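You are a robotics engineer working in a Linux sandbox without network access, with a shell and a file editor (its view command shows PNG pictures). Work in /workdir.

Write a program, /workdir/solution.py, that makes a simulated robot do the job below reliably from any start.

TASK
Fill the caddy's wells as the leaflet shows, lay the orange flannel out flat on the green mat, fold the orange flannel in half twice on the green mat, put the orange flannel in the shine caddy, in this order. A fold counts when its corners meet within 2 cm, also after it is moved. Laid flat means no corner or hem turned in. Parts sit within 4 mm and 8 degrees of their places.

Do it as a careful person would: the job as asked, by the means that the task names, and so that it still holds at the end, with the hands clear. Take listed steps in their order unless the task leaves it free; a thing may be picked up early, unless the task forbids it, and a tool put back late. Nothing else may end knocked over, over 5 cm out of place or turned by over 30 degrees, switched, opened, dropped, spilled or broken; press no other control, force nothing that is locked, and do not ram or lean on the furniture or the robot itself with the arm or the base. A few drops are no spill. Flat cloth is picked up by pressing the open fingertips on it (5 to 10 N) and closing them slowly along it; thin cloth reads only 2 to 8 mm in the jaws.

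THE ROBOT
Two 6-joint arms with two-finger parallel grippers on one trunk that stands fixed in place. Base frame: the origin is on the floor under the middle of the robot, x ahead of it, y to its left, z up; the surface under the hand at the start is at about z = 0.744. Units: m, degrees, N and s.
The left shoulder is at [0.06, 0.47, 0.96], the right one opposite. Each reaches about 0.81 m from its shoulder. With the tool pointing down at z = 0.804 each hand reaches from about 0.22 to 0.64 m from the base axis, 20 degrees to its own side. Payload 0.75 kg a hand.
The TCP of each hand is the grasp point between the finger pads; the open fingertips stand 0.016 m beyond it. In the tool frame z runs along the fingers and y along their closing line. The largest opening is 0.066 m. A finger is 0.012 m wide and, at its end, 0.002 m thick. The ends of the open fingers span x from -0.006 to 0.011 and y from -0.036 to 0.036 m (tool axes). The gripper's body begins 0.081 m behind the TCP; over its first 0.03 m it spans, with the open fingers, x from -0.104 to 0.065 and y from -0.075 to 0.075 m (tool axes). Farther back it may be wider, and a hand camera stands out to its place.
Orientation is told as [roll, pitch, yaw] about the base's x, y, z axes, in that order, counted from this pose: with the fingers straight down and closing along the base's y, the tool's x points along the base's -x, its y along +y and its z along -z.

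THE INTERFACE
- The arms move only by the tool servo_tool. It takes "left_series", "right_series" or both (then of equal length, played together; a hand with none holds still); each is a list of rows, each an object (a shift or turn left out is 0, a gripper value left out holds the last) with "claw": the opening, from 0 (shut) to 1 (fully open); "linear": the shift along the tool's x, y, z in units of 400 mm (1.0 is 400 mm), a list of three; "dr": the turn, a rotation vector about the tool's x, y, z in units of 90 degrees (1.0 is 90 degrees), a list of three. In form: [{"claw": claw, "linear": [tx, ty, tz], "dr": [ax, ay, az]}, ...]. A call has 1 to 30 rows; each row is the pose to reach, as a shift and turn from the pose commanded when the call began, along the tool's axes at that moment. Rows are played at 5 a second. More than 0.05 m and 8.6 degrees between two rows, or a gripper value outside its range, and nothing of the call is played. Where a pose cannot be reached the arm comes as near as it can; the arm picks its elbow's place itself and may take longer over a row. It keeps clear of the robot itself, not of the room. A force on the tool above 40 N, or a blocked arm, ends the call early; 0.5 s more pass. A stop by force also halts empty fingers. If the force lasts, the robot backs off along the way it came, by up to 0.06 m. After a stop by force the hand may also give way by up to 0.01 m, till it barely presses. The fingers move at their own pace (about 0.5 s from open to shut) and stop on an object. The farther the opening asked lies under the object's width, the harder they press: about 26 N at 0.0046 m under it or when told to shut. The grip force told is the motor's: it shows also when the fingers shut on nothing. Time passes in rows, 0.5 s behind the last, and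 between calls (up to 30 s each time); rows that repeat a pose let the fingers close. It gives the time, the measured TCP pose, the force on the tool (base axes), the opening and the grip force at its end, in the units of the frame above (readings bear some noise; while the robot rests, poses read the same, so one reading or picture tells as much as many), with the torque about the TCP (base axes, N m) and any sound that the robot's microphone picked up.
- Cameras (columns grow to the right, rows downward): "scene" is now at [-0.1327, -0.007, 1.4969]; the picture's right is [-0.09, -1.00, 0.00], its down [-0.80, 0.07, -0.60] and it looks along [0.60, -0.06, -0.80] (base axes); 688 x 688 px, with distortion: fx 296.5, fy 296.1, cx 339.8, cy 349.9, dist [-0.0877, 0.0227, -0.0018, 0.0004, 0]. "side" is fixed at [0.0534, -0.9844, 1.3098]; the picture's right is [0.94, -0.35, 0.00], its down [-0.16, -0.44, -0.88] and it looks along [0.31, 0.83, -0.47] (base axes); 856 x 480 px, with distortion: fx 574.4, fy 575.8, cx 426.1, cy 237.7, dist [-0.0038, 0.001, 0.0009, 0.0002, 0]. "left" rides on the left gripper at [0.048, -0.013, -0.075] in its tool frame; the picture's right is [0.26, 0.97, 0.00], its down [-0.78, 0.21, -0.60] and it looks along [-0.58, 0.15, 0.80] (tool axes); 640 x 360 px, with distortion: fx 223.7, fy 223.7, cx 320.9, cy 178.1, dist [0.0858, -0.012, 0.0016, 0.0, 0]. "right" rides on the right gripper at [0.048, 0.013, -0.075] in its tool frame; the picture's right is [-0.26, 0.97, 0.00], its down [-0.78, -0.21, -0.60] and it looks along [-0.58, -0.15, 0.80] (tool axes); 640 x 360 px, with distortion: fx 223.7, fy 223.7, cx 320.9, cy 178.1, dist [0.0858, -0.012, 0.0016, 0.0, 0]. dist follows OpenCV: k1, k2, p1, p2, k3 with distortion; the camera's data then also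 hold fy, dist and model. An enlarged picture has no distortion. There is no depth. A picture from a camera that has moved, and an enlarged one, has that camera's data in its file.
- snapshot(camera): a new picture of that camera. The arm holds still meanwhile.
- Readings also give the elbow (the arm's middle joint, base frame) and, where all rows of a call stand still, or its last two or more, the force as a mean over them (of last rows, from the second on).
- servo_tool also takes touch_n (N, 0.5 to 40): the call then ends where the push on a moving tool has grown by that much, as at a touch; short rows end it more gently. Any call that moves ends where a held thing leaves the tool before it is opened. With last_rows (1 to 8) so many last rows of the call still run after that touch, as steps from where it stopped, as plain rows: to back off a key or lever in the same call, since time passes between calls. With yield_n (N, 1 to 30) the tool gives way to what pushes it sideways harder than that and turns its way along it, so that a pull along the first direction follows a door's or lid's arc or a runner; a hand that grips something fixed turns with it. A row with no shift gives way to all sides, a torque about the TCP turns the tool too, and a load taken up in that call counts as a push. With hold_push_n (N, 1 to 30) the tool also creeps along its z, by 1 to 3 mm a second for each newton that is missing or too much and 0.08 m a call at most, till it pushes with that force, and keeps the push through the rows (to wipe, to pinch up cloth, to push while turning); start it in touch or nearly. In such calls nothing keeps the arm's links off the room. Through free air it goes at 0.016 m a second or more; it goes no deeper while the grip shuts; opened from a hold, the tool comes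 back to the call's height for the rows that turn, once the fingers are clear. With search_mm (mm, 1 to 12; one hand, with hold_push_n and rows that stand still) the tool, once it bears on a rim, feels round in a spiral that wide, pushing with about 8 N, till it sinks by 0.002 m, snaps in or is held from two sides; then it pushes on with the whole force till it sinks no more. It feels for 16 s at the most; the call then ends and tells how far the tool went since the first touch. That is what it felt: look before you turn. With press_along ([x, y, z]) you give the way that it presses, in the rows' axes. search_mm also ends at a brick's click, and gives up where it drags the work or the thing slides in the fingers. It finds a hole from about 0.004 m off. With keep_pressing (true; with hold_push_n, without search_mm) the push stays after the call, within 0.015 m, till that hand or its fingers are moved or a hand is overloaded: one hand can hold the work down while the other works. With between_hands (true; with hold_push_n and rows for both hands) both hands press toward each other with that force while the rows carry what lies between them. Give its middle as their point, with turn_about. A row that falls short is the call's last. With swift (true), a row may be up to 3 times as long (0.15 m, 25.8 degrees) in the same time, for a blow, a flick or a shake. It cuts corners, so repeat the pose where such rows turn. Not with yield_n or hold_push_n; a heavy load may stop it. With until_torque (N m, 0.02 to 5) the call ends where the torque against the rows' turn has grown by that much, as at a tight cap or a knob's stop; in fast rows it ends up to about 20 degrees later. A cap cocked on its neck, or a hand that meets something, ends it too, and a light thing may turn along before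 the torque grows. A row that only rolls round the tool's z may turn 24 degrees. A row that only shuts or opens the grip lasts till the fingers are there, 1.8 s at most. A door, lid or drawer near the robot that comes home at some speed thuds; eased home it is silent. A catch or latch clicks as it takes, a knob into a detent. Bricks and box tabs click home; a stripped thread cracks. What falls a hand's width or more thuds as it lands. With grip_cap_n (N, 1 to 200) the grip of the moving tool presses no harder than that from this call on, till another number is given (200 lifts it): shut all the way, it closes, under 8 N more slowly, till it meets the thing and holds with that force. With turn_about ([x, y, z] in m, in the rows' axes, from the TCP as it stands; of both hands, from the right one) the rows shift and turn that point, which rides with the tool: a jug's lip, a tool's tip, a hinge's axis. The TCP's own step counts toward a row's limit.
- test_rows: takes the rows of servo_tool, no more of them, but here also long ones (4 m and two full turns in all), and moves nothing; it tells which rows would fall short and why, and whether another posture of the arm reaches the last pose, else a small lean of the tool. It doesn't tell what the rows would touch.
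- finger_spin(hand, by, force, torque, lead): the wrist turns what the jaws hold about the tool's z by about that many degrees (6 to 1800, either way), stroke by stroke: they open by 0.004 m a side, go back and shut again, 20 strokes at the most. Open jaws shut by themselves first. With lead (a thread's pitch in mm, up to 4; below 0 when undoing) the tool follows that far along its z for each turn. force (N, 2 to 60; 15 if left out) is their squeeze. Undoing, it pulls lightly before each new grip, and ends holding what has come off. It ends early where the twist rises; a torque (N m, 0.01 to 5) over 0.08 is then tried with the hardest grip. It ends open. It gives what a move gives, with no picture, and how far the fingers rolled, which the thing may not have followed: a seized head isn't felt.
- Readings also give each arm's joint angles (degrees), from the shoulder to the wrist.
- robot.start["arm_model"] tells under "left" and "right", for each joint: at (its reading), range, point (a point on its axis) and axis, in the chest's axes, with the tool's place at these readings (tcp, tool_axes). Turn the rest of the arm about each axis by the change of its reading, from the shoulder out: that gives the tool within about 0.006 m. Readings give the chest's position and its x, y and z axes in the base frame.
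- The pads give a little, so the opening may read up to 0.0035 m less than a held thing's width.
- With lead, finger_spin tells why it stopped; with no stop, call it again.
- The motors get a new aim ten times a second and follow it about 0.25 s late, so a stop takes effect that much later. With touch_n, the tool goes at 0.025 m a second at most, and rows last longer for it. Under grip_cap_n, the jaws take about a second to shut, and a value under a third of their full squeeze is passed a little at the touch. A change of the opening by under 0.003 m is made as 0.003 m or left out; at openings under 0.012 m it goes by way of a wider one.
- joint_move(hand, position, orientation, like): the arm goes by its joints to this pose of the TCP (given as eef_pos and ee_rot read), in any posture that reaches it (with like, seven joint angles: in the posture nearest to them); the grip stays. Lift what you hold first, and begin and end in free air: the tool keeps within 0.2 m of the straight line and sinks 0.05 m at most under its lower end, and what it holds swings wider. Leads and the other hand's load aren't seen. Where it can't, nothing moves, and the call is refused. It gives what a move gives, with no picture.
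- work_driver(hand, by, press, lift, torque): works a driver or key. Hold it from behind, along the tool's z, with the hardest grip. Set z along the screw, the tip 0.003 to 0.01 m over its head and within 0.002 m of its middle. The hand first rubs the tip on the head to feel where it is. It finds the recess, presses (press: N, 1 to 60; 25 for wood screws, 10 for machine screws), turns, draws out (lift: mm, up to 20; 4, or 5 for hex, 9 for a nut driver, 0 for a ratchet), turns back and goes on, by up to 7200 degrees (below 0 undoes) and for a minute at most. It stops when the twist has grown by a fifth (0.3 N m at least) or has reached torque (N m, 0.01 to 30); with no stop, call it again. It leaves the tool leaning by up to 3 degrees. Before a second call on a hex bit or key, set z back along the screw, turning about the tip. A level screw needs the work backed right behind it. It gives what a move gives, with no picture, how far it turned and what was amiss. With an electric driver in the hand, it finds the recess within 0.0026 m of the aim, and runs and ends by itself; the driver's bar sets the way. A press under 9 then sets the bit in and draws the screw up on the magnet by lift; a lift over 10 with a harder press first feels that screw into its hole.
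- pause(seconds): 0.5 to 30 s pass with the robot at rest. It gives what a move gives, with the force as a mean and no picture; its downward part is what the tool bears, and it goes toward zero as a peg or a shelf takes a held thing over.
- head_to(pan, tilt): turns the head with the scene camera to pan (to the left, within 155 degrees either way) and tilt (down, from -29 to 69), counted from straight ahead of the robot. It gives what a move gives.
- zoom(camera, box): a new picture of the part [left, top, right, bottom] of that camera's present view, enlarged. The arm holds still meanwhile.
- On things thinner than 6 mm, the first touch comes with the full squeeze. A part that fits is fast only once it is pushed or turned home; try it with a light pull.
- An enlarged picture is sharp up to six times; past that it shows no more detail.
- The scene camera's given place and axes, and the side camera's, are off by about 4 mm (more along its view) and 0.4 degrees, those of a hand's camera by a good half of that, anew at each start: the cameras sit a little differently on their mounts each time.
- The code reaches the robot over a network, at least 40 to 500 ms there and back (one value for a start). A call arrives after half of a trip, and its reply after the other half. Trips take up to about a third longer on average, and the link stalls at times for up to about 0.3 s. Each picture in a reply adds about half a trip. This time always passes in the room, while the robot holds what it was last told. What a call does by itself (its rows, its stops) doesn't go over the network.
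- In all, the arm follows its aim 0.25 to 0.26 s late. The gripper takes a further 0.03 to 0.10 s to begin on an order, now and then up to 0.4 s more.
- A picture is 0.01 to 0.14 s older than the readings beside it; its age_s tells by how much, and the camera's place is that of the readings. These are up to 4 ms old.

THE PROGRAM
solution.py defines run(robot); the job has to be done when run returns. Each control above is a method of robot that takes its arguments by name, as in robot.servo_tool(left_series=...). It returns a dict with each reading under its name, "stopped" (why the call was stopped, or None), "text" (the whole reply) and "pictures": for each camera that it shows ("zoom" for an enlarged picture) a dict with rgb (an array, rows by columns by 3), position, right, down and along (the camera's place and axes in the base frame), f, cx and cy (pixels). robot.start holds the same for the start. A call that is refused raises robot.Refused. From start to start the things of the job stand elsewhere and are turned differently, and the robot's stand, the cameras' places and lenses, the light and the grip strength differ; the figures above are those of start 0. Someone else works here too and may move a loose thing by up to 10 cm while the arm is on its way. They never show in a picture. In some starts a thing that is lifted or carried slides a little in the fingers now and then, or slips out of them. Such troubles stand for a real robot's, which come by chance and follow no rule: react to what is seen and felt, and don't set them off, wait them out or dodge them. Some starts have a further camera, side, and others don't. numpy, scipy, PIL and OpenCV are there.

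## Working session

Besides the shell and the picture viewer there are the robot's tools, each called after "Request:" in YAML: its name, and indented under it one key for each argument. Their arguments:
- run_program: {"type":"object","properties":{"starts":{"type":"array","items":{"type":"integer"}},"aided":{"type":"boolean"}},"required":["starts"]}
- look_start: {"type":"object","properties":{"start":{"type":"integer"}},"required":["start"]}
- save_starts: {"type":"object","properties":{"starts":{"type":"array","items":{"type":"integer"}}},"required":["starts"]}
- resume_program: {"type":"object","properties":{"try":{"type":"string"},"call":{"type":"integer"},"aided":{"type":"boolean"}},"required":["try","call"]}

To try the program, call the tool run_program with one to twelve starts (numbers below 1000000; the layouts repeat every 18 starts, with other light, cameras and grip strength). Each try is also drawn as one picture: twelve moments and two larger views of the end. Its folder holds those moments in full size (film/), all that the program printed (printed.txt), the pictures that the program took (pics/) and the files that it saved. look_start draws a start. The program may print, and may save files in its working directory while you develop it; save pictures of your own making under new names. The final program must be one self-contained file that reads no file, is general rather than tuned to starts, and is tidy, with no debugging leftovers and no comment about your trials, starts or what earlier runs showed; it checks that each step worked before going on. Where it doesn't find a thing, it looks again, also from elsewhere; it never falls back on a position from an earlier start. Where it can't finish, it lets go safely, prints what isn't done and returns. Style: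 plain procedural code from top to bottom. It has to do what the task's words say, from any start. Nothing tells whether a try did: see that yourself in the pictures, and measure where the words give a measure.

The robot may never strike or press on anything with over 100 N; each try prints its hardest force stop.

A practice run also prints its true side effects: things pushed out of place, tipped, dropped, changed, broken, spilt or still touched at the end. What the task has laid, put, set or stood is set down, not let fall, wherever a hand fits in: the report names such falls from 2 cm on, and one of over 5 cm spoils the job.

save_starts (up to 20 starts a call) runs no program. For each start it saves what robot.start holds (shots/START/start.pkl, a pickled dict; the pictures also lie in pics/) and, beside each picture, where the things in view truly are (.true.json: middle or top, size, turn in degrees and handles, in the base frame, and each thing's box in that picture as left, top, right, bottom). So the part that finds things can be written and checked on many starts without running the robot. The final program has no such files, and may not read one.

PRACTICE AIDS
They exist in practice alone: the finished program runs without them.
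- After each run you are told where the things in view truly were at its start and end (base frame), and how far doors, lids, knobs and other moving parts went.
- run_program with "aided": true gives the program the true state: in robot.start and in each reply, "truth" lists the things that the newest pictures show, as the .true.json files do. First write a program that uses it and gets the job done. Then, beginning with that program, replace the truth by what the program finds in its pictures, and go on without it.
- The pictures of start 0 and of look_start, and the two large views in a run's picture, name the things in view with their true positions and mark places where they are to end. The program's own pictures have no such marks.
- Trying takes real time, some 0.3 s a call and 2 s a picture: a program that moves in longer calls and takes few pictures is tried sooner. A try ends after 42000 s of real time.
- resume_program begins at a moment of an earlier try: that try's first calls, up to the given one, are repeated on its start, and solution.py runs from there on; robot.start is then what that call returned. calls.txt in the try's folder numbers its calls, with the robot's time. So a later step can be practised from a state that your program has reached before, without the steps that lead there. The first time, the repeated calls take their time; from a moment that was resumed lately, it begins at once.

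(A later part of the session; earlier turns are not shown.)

View /workdir/pics/m.png

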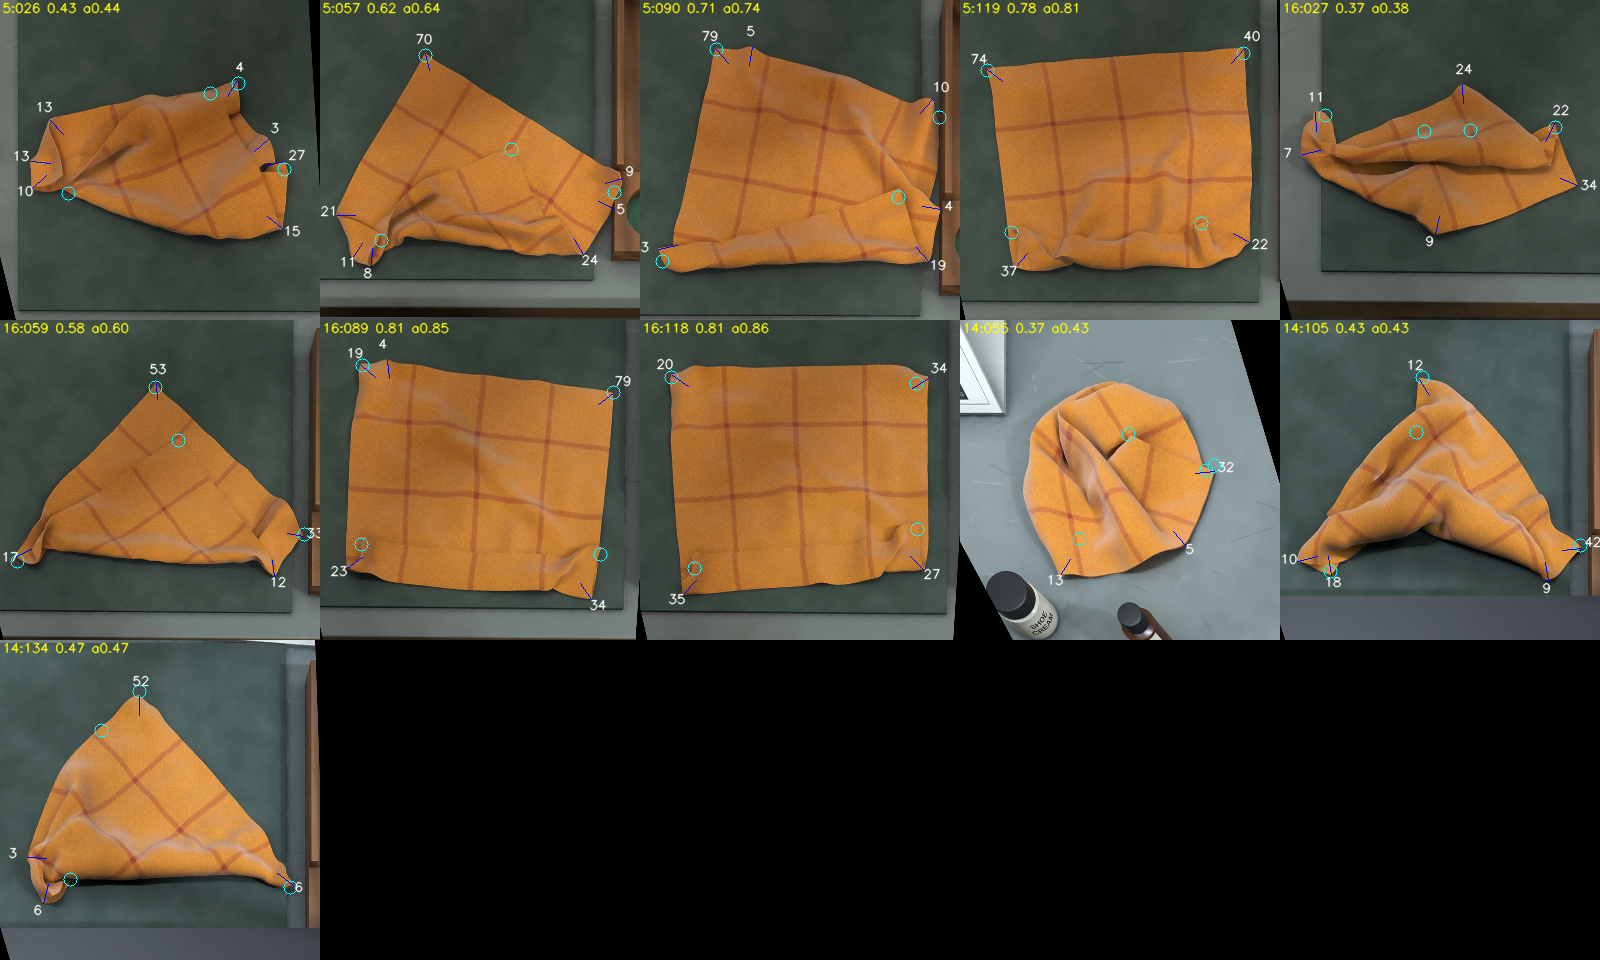

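```bash
cd /workdir && ls -la . dev runs && cat dev/10_core.py
```

```text
.:
total 92
drwxr-xr-x  8 agent agent  4096 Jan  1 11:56 .
drwxr-xr-x 22 root  root   4096 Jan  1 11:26 ..
drwxr-xr-x  2 agent agent  4096 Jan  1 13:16 __pycache__
drwxr-xr-x  2 agent agent  4096 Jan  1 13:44 dev
drwxr-xr-x  2 agent agent  4096 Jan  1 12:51 pics
drwxr-xr-x 29 agent agent  4096 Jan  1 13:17 runs
drwxr-xr-x 20 agent agent  4096 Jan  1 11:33 shots
-rw-r--r--  1 agent agent 56213 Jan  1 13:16 solution.py
drwxr-xr-x  3 agent agent  4096 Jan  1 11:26 start0

dev:
total 924
drwxr-xr-x 2 agent agent   4096 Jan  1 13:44 .
drwxr-xr-x 8 agent agent   4096 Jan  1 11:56 ..
-rw-r--r-- 1 agent agent  17628 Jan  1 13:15 10_core.py
-rw-r--r-- 1 agent agent  17308 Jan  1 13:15 20_survey.py
-rw-r--r-- 1 agent agent   5887 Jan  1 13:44 35_flannel.py
-rw-r--r-- 1 agent agent   4080 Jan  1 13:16 40_cloth.py
-rw-r--r-- 1 agent agent   3605 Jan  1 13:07 _cache.py
-rw-r--r-- 1 agent agent   3908 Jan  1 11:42 base0.py
-rwxr-xr-x 1 agent agent    271 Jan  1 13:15 build.sh
-rw-r--r-- 1 agent agent    613 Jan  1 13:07 cache.py
-rw-r--r-- 1 agent agent   3560 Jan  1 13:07 dbg.py
-rw-r--r-- 1 agent agent   1205 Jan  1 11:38 e1.py
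-rw-r--r-- 1 agent agent   1374 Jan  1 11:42 e2.py
-rw-r--r-- 1 agent agent   1171 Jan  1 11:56 e3.py
-rw-r--r-- 1 agent agent   3712 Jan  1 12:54 e4.py
-rw-r--r-- 1 agent agent   1822 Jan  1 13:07 e5.py
-rw-r--r-- 1 agent agent   4349 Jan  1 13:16 e6.py
-rw-r--r-- 1 agent agent   2206 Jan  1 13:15 load.py
-rw-r--r-- 1 agent agent    815 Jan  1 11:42 mont.py
-rw-r--r-- 1 agent agent 752813 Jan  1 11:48 obs1.pkl
-rw-r--r-- 1 agent agent    269 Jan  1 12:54 resume.py
-rw-r--r-- 1 agent agent   1550 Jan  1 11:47 t1.py
-rw-r--r-- 1 agent agent   1436 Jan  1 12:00 t10.py
-rw-r--r-- 1 agent agent    923 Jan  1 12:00 t11.py
-rw-r--r-- 1 agent agent   1334 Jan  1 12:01 t12.py
-rw-r--r-- 1 agent agent    805 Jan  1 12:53 t13.py
-rw-r--r-- 1 agent agent   1020 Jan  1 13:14 t14.py
-rw-r--r-- 1 agent agent    558 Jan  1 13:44 t15.py
-rw-r--r-- 1 agent agent    459 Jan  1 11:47 t2.py
-rw-r--r-- 1 agent agent   3574 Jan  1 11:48 t3.py
-rw-r--r-- 1 agent agent   3022 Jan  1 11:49 t4.py
-rw-r--r-- 1 agent agent   1992 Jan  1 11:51 t5.py
-rw-r--r-- 1 agent agent   3639 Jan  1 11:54 t6.py
-rw-r--r-- 1 agent agent    533 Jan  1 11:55 t7.py
-rw-r--r-- 1 agent agent    934 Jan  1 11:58 t8.py
-rw-r--r-- 1 agent agent   1842 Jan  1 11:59 t9.py
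-rw-r--r-- 1 agent agent   1975 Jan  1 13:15 tips.py
-rw-r--r-- 1 agent agent   1653 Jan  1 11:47 util.py

runs:
total 116
drwxr-xr-x 29 agent agent 4096 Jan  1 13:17 .
drwxr-xr-x  8 agent agent 4096 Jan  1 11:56 ..
drwxr-xr-x  4 agent agent 4096 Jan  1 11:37 002_start0
drwxr-xr-x  4 agent agent 4096 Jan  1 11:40 003_start15
drwxr-xr-x  4 agent agent 4096 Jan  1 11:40 003_start6
drwxr-xr-x  4 agent agent 4096 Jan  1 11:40 003_start8
drwxr-xr-x  4 agent agent 4096 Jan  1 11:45 004_start6
drwxr-xr-x  4 agent agent 4096 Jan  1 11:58 005_start10
drwxr-xr-x  4 agent agent 4096 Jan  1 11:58 005_start14
drwxr-xr-x  4 agent agent 4096 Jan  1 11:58 005_start18
drwxr-xr-x  4 agent agent 4096 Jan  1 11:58 005_start23
drwxr-xr-x  4 agent agent 4096 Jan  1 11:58 005_start34
drwxr-xr-x  4 agent agent 4096 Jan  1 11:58 005_start4
drwxr-xr-x  4 agent agent 4096 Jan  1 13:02 006_start16
drwxr-xr-x  4 agent agent 4096 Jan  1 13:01 006_start3
drwxr-xr-x  4 agent agent 4096 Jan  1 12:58 006_start5
drwxr-xr-x  4 agent agent 4096 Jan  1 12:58 006_start7
drwxr-xr-x  4 agent agent 4096 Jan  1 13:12 007_start16
drwxr-xr-x  4 agent agent 4096 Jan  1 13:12 007_start3
drwxr-xr-x  4 agent agent 4096 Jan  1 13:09 007_start5
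drwxr-xr-x  4 agent agent 4096 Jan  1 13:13 007_start7
drwxr-xr-x  4 agent agent 4096 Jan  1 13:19 008_start1
drwxr-xr-x  4 agent agent 4096 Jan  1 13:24 008_start12
drwxr-xr-x  4 agent agent 4096 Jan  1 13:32 008_start14
drwxr-xr-x  4 agent agent 4096 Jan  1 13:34 008_start16
drwxr-xr-x  4 agent agent 4096 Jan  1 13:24 008_start3
drwxr-xr-x  4 agent agent 4096 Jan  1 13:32 008_start5
drwxr-xr-x  4 agent agent 4096 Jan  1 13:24 008_start7
drwxr-xr-x  4 agent agent 4096 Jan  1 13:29 008_start9
"""Fills the shine caddy, lays the flannel flat, folds it twice and puts it in the caddy."""
import math

import cv2
import numpy as np
from scipy.ndimage import gaussian_filter1d, maximum_filter1d
from scipy.optimize import least_squares
from scipy.spatial.transform import Rotation

# ---------------------------------------------------------------- the robot

HANDS = ("left", "right")
SIDE = {"left": 1.0, "right": -1.0}
SHOULDER = {hand: np.array([0.06, 0.47 * SIDE[hand], 0.96]) for hand in HANDS}
UPPER_ARM, FOREARM, WRIST_TO_TCP = 0.3058, 0.300, 0.1997
TIP = 0.016  # the fingertips beyond the TCP
FULL_OPENING = 0.066
JOINT_LOW = np.radians([-170, -85, 14, -150, 12, -165])
JOINT_HIGH = np.radians([170, 79.5, 160, 150, 120, 165])
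JOINT_FRICTION = np.array([0.0031, 0.0139, 0.0120, 0.0032, 0.0041, 0.0071])  # rad of command lost to friction
JOINT_SOFTNESS = np.array([0.0, 0.029, 0.030, 0.045, 0.045, 0.056])  # rad of sag per unit of gravity load
PLATFORM_X, PLATFORM_Z = 0.18, 0.83  # front edge and top of the robot's stand
UP = np.array([0.0, 0.0, 1.0])
FINGERS_DOWN = np.diag([-1.0, 1.0, -1.0])

# What the program knows: the robot, its last readings, its calibration and the places of things.
state = {}


class Trouble(Exception):
    """A step could not be done."""


# ---------------------------------------------------------------- geometry

def unit(v):
    return v / max(np.linalg.norm(v), 1e-12)


def turn(vector):
    return Rotation.from_rotvec(vector).as_matrix()


def turn_between(start, end):
    """The rotation vector, in base axes, that takes one set of axes to another."""
    return Rotation.from_matrix(end @ start.T).as_rotvec()


def at_height(point, z):
    return np.array([point[0], point[1], z])


def heading(angle):
    return np.array([math.cos(angle), math.sin(angle), 0.0])


def bearing(vector):
    return math.atan2(vector[1], vector[0])


def wrapped(angle, period=2 * math.pi):
    return (angle + period / 2) % period - period / 2


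def from_frame(frame, points):
    """Base coordinates of points given in a level frame (x, y, yaw)."""
    return np.asarray(points, float) @ turn(UP * frame[2]).T + [frame[0], frame[1], 0.0]


def to_frame(frame, points):
    return (np.asarray(points, float) - [frame[0], frame[1], 0.0]) @ turn(UP * frame[2])


# ---------------------------------------------------------------- kinematics

def joints_of(hand, position, axes):
    """The six joint angles that give a TCP pose, with the elbow up."""
    reach = position - WRIST_TO_TCP * axes[:, 2] - SHOULDER[hand]
    out, length = unit(at_height(reach, 0.0)), np.linalg.norm(reach)
    across = np.array([-out[1], out[0], 0.0])
    cosine = (UPPER_ARM ** 2 + length ** 2 - FOREARM ** 2) / (2 * UPPER_ARM * length)
    rise = math.atan2(reach[2], reach @ out) + math.acos(min(cosine, 1.0))
    forearm = unit(reach - UPPER_ARM * (math.cos(rise) * out + math.sin(rise) * UP))
    hinge = unit(np.cross(forearm, axes[:, 2]))
    return np.array([
        bearing(out), math.pi / 2 - rise, rise - math.atan2(forearm[2], forearm @ out),
        math.atan2(np.cross(across, hinge) @ forearm, across @ hinge),
        math.acos(np.clip(forearm @ axes[:, 2], -1, 1)),
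        math.atan2(np.cross(hinge, axes[:, 1]) @ axes[:, 2], hinge @ axes[:, 1])])


def arm_shape(hand, q):
    """Elbow, wrist, wrist hinge axis and tool axes for six joint angles."""
    out = heading(q[0])
    across = np.array([-out[1], out[0], 0.0])
    elbow = SHOULDER[hand] + UPPER_ARM * (math.sin(q[1]) * out + math.cos(q[1]) * UP)
    forearm = math.sin(q[1] + q[2]) * out + math.cos(q[1] + q[2]) * UP
    hinge = math.cos(q[3]) * across + math.sin(q[3]) * np.cross(forearm, across)
    z = math.cos(q[4]) * forearm + math.sin(q[4]) * np.cross(hinge, forearm)
    y = math.cos(q[5]) * hinge + math.sin(q[5]) * np.cross(z, hinge)
    return elbow, elbow + FOREARM * forearm, hinge, np.array([np.cross(y, z), y, z]).T


def pose_of(hand, q):
    _, wrist, _, axes = arm_shape(hand, q)
    return wrist + WRIST_TO_TCP * axes[:, 2], axes


def gravity_load(hand, q):
    """The pull of the arm's weight on each joint, as a lever length."""
    elbow, wrist, hinge, axes = arm_shape(hand, q)
    tcp = wrist + WRIST_TO_TCP * axes[:, 2]
    out, shoulder = heading(q[0]), SHOULDER[hand]
    hand_moment = np.cross(tcp - wrist - 0.04 * axes[:, 0], -UP)
    return np.array([0.0, (elbow + tcp - 2 * shoulder) @ out, (0.7 * wrist + 0.3 * tcp - elbow) @ out,
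                     hand_moment @ unit(wrist - elbow), hand_moment @ hinge, hand_moment @ axes[:, 2]])


def joint_error(hand, q, errors):
    """How far the joints truly stand beyond their readings."""
    load = gravity_load(hand, q)
    return errors[:6] + errors[6:12] * load + errors[12:18] * np.tanh(load / 0.01)


def true_pose(hand, q, errors):
    position, axes = pose_of(hand, q + joint_error(hand, q, errors))
    return position + errors[18:21] + axes @ errors[21:24], axes


def readings_for(hand, position, axes):
    """The joint readings at which the tool truly has this pose."""
    errors = state["errors"][hand]
    q = joints_of(hand, position - errors[18:21] - axes @ errors[21:24], axes)
    return q - joint_error(hand, q - errors[:6], errors)


def within_reach(hand, position, axes):
    q = readings_for(hand, position, axes)
    return bool(np.all(q > JOINT_LOW) and np.all(q < JOINT_HIGH))


def tool_axes(facing, lean=np.zeros(3)):
    """Fingers down with the camera looking along a bearing, then the tips swung toward lean (rad)."""
    return turn(np.cross(lean, UP)) @ turn(UP * facing) @ FINGERS_DOWN


def outward(hand, position):
    return unit(at_height(position - SHOULDER[hand], 0.0))


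# ---------------------------------------------------------------- moving

def command(name, **arguments):
    reply = getattr(state["robot"], name)(**arguments)
    if "left_eef_pos" in reply:
        state["readings"] = reply
    return reply


def read_pose(hand):
    readings = state["readings"]
    axes = Rotation.from_euler("xyz", readings[hand + "_ee_rot"], degrees=True).as_matrix() @ FINGERS_DOWN
    return np.array(readings[hand + "_eef_pos"]), axes


def read_joints(hand):
    return joints_of(hand, *read_pose(hand))


def hand_pose(hand):
    """Where the tool truly is."""
    return true_pose(hand, read_joints(hand), state["errors"][hand])


def opening(hand):
    return state["readings"][hand + "_grip_width"]


def motor_aim(hand, q, going):
    """The pose to command so that the soft joints, going this way, come to rest at readings q."""
    return pose_of(hand, q - JOINT_SOFTNESS * gravity_load(hand, q) + JOINT_FRICTION * going + state["trim"][hand])


def play(aims, claws=None, **options):
    """Plays lists of commanded poses, for one hand or both, in one call."""
    series = {}
    for hand, poses in aims.items():
        origin, frame = state["aim"][hand]
        rows = [{"linear": (frame.T @ (position - origin) / 0.4).tolist(),
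                 "dr": (frame.T @ turn_between(frame, axes) / (math.pi / 2)).tolist()} for position, axes in poses]
        for row, claw in zip(rows, (claws or {}).get(hand, [])):
            row["claw"] = float(np.clip(claw, 0.0, 1.0))
        series[hand + "_series"] = rows
    reply = command("servo_tool", **series, **options)
    for hand, poses in aims.items():
        state["aim"][hand] = poses[-1]
        if reply["stopped"]:
            take_stock(hand)
    return reply


def take_stock(hand):
    """Takes the pose that the readings tell as the goal, after a call that ended at a place of its own."""
    state["goal"][hand] = hand_pose(hand)
    state["going"][hand] = np.zeros(6)
    state["aim"][hand] = motor_aim(hand, read_joints(hand), 0.0)


def blend(hand, start, end, share, swing):
    """A pose between two others: on the straight line, or swinging round the shoulder."""
    position = start[0] + share * (end[0] - start[0])
    angle = 0.0
    if swing:
        first, last = start[0] - SHOULDER[hand], end[0] - SHOULDER[hand]
        angle = wrapped(bearing(last) - bearing(first))
        position = SHOULDER[hand] + turn(UP * angle * share) @ (first + share * (turn(-UP * angle) @ last - first))
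    between = turn_between(start[1], turn(-UP * angle) @ end[1])
    return position, turn(UP * angle * share) @ turn(between * share) @ start[1]


def follow(paths, step=0.03, swing=False, **options):
    """Takes the hands together through lists of true poses, at most step metres a row."""
    aims = {hand: [] for hand in paths}
    for leg in range(len(next(iter(paths.values())))):
        ends = {hand: (state["goal"][hand], path[leg]) for hand, path in paths.items()}
        count = 1
        for hand, (start, end) in ends.items():
            middle = blend(hand, start, end, 0.5, swing)
            for a, b in ((start, middle), (middle, end)):
                count = max(count, math.ceil(2 * np.linalg.norm(b[0] - a[0]) / step - 1e-6),
                            math.ceil(2 * np.linalg.norm(turn_between(a[1], b[1])) / 0.11))
        for hand, (start, end) in ends.items():
            last = readings_for(hand, *start)
            for row in range(1, count + 1):
                q = readings_for(hand, *blend(hand, start, end, row / count, swing))
                state["going"][hand] = np.clip(state["going"][hand] + (q - last) / 0.002, -1, 1)
                aims[hand].append(motor_aim(hand, q, state["going"][hand]))
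                last = q
            state["goal"][hand] = end
    aims = short_rows(aims)
    for first in range(0, len(next(iter(aims.values()))), 30):
        reply = play({hand: poses[first:first + 30] for hand, poses in aims.items()}, **options)
        if reply["stopped"]:
            break
    return reply


def short_rows(aims):
    """Splits the rows that would be too long to be played."""
    split = {hand: [] for hand in aims}
    for row in range(len(next(iter(aims.values())))):
        ends = {hand: (poses[row - 1] if row else state["aim"][hand], poses[row]) for hand, poses in aims.items()}
        count = math.ceil(max(max(np.linalg.norm(b[0] - a[0]) / 0.049, np.linalg.norm(turn_between(a[1], b[1])) / 0.147,
                                  1.0) for a, b in ends.values()))
        for hand, (start, end) in ends.items():
            split[hand] += [blend(hand, start, end, (k + 1) / count, False) for k in range(count)]
    return split


def move(hand, position, axes=None, **options):
    return follow({hand: [(position, state["goal"][hand][1] if axes is None else axes)]}, **options)


def settle(hands, tolerance=0.001, tries=4):
    """Nudges the joints until the hands rest at their goals."""
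    for _ in range(tries):
        aims = {}
        for hand in hands:
            if np.linalg.norm(hand_pose(hand)[0] - state["goal"][hand][0]) > tolerance:
                wanted = readings_for(hand, *state["goal"][hand])
                miss = wanted - read_joints(hand)
                miss[np.abs(miss) < 0.0006] = 0.0
                reverse = miss * state["going"][hand] < 0
                state["trim"][hand] = np.clip(state["trim"][hand] + np.where(reverse, 0.5, 1.0) * miss, -0.04, 0.04)
                state["going"][hand] = np.where(miss != 0, np.sign(miss) * np.where(reverse, 0.7, 1.0),
                                                state["going"][hand])
                aims[hand] = [motor_aim(hand, wanted, state["going"][hand])]
        if not aims:
            break
        play(short_rows(aims))


def set_jaws(widths, rows=1, **options):
    """Opens or closes the jaws of some hands to the given widths, over so many rows."""
    claws = {hand: np.linspace(opening(hand), width, rows + 1)[1:] / FULL_OPENING for hand, width in widths.items()}
    return play({hand: [state["aim"][hand]] * rows for hand in widths}, claws, **options)


def reset_aim(hand):
    """Commands the present goal outright, so that the commanded pose is known again. Only in free air."""
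    state["trim"][hand] = np.zeros(6)
    position, axes = motor_aim(hand, readings_for(hand, *state["goal"][hand]), state["going"][hand])
    angles = Rotation.from_matrix(axes @ FINGERS_DOWN).as_euler("xyz", degrees=True)
    try:
        command("joint_move", hand=hand, position=position.tolist(), orientation=angles.tolist(),
                like=state["readings"][hand + "_joint angles"])
        state["aim"][hand] = (position, axes)
    except state["robot"].Refused:
        take_stock(hand)


def park(hands):
    """Lifts the hands and swings them aside, out of the scene camera's view of the bench."""
    paths = {}
    for hand in hands:
        position, axes = state["goal"][hand]
        out = outward(hand, position)
        span = min((position - SHOULDER[hand]) @ out, 0.4)
        facing = math.radians(35) * SIDE[hand]
        paths[hand] = [(at_height(SHOULDER[hand] + span * out, 1.0), tool_axes(bearing(out))),
                       (at_height(SHOULDER[hand] + 0.27 * heading(facing), 1.06), tool_axes(facing))]
    follow(paths, step=0.04, swing=True)


# ---------------------------------------------------------------- cameras

def camera_axes(view):
    return np.array([view["right"], view["down"], view["along"]]).T


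def placed(view, position, axes):
    return dict(view, position=position, right=axes[:, 0], down=axes[:, 1], along=axes[:, 2])


def project(view, points):
    local = (np.asarray(points, float) - view["position"]) @ camera_axes(view)
    depth = np.maximum(local[..., 2], 1e-3)
    x, y = np.clip(local[..., 0] / depth, -2, 2), np.clip(local[..., 1] / depth, -2, 2)
    k1, k2, p1, p2, k3 = view.get("dist", np.zeros(5))
    r2 = x * x + y * y
    scale = 1 + r2 * (k1 + r2 * (k2 + r2 * k3))
    u = x * scale + 2 * p1 * x * y + p2 * (r2 + 2 * x * x)
    v = y * scale + p1 * (r2 + 2 * y * y) + 2 * p2 * x * y
    return np.stack([view["f"] * u + view["cx"], view.get("fy", view["f"]) * v + view["cy"]], -1)


def sight_lines(view, pixels):
    matrix = np.array([[view["f"], 0, view["cx"]], [0, view.get("fy", view["f"]), view["cy"]], [0, 0, 1]])
    flat = cv2.undistortPoints(np.array(pixels, float).reshape(-1, 1, 2), matrix,
                               np.array(view.get("dist", np.zeros(5)), float))[:, 0]
    return np.c_[flat, np.ones(len(flat))] @ camera_axes(view).T


def on_level(view, pixels, z):
    """Where the lines of sight through pixels meet a level plane."""
    lines = sight_lines(view, pixels)
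    return view["position"] + lines * ((z - view["position"][2]) / lines[:, 2])[:, None]


def sample(image, pixels):
    """Values of a picture at pixels; zero outside it."""
    shape = pixels.shape[:-1]
    flat = pixels.reshape(-1, 2).astype(np.float32)
    grid = np.resize(flat, (-(-max(len(flat), 1) // 1024), 1024, 2))
    values = cv2.remap(image, grid, None, cv2.INTER_LINEAR)
    return values.reshape((-1,) + image.shape[2:])[:len(flat)].reshape(shape + image.shape[2:])


def level_grid(low, high, cell, z):
    xs, ys = np.meshgrid(np.arange(low[0], high[0], cell), np.arange(low[1], high[1], cell), indexing="ij")
    return np.stack([xs, ys, np.full_like(xs, z)], -1)


def corrected_scene(view, errors):
    return placed(view, view["position"] + errors[:3], turn(errors[3:6]) @ camera_axes(view))


def scene_view():
    view = command("snapshot", camera="scene")["pictures"]["scene"]
    state["lens"] = view
    return corrected_scene(view, state["scene errors"])


def scene_zoom(points):
    """An enlarged picture from the scene camera that holds these points."""
    pixels = project(corrected_scene(state["lens"], state["scene errors"]), points)
    size = np.array(state["lens"]["rgb"].shape[1::-1], float)
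    half = min(max(np.ptp(pixels, axis=0).max() / 2, size[0] / 12), size.min() / 2)
    middle = np.clip((pixels.min(0) + pixels.max(0)) / 2, half, size - half)
    view = command("zoom", camera="scene", box=np.r_[middle - half, middle + half].tolist())["pictures"]["zoom"]
    return corrected_scene(view, state["scene errors"])


def corrected_hand(view, errors):
    position, axes = true_pose(view["hand"], view["joints"], errors)
    mount, mount_axes = state["mount"][view["hand"]]
    mount, mount_axes = mount + errors[24:27], turn(errors[27:30]) @ mount_axes
    return dict(placed(view, position + axes @ mount, axes @ mount_axes), mount=(mount, mount_axes),
                tool=(position, axes))


def in_tool_frame(view):
    return placed(view, *view["mount"])


def hand_view(hand, box=None):
    """A picture from a hand's camera, or an enlarged part of it."""
    if box is None:
        view = command("snapshot", camera=hand)["pictures"][hand]
    else:
        view = command("zoom", camera=hand, box=[float(v) for v in box])["pictures"]["zoom"]
    mount, mount_axes = state["mount"][hand]
    axes = Rotation.from_matrix(camera_axes(view) @ mount_axes.T).as_matrix()
    view = dict(view, hand=hand, opening=opening(hand), joints=joints_of(hand, view["position"] - axes @ mount, axes))
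    return corrected_hand(view, state["errors"][hand])


def begin(robot):
    state.update(robot=robot, readings=robot.start, lens=robot.start["pictures"]["scene"], goal={}, going={}, aim={},
                 mount={}, errors={hand: np.zeros(30) for hand in HANDS}, trim={hand: np.zeros(6) for hand in HANDS})
    state["scene errors"] = np.zeros(6)
    for hand in HANDS:
        view, (position, axes) = robot.start["pictures"][hand], read_pose(hand)
        state["mount"][hand] = (axes.T @ (view["position"] - position),
                                Rotation.from_matrix(axes.T @ camera_axes(view)).as_matrix())
        take_stock(hand)
        reset_aim(hand)
```

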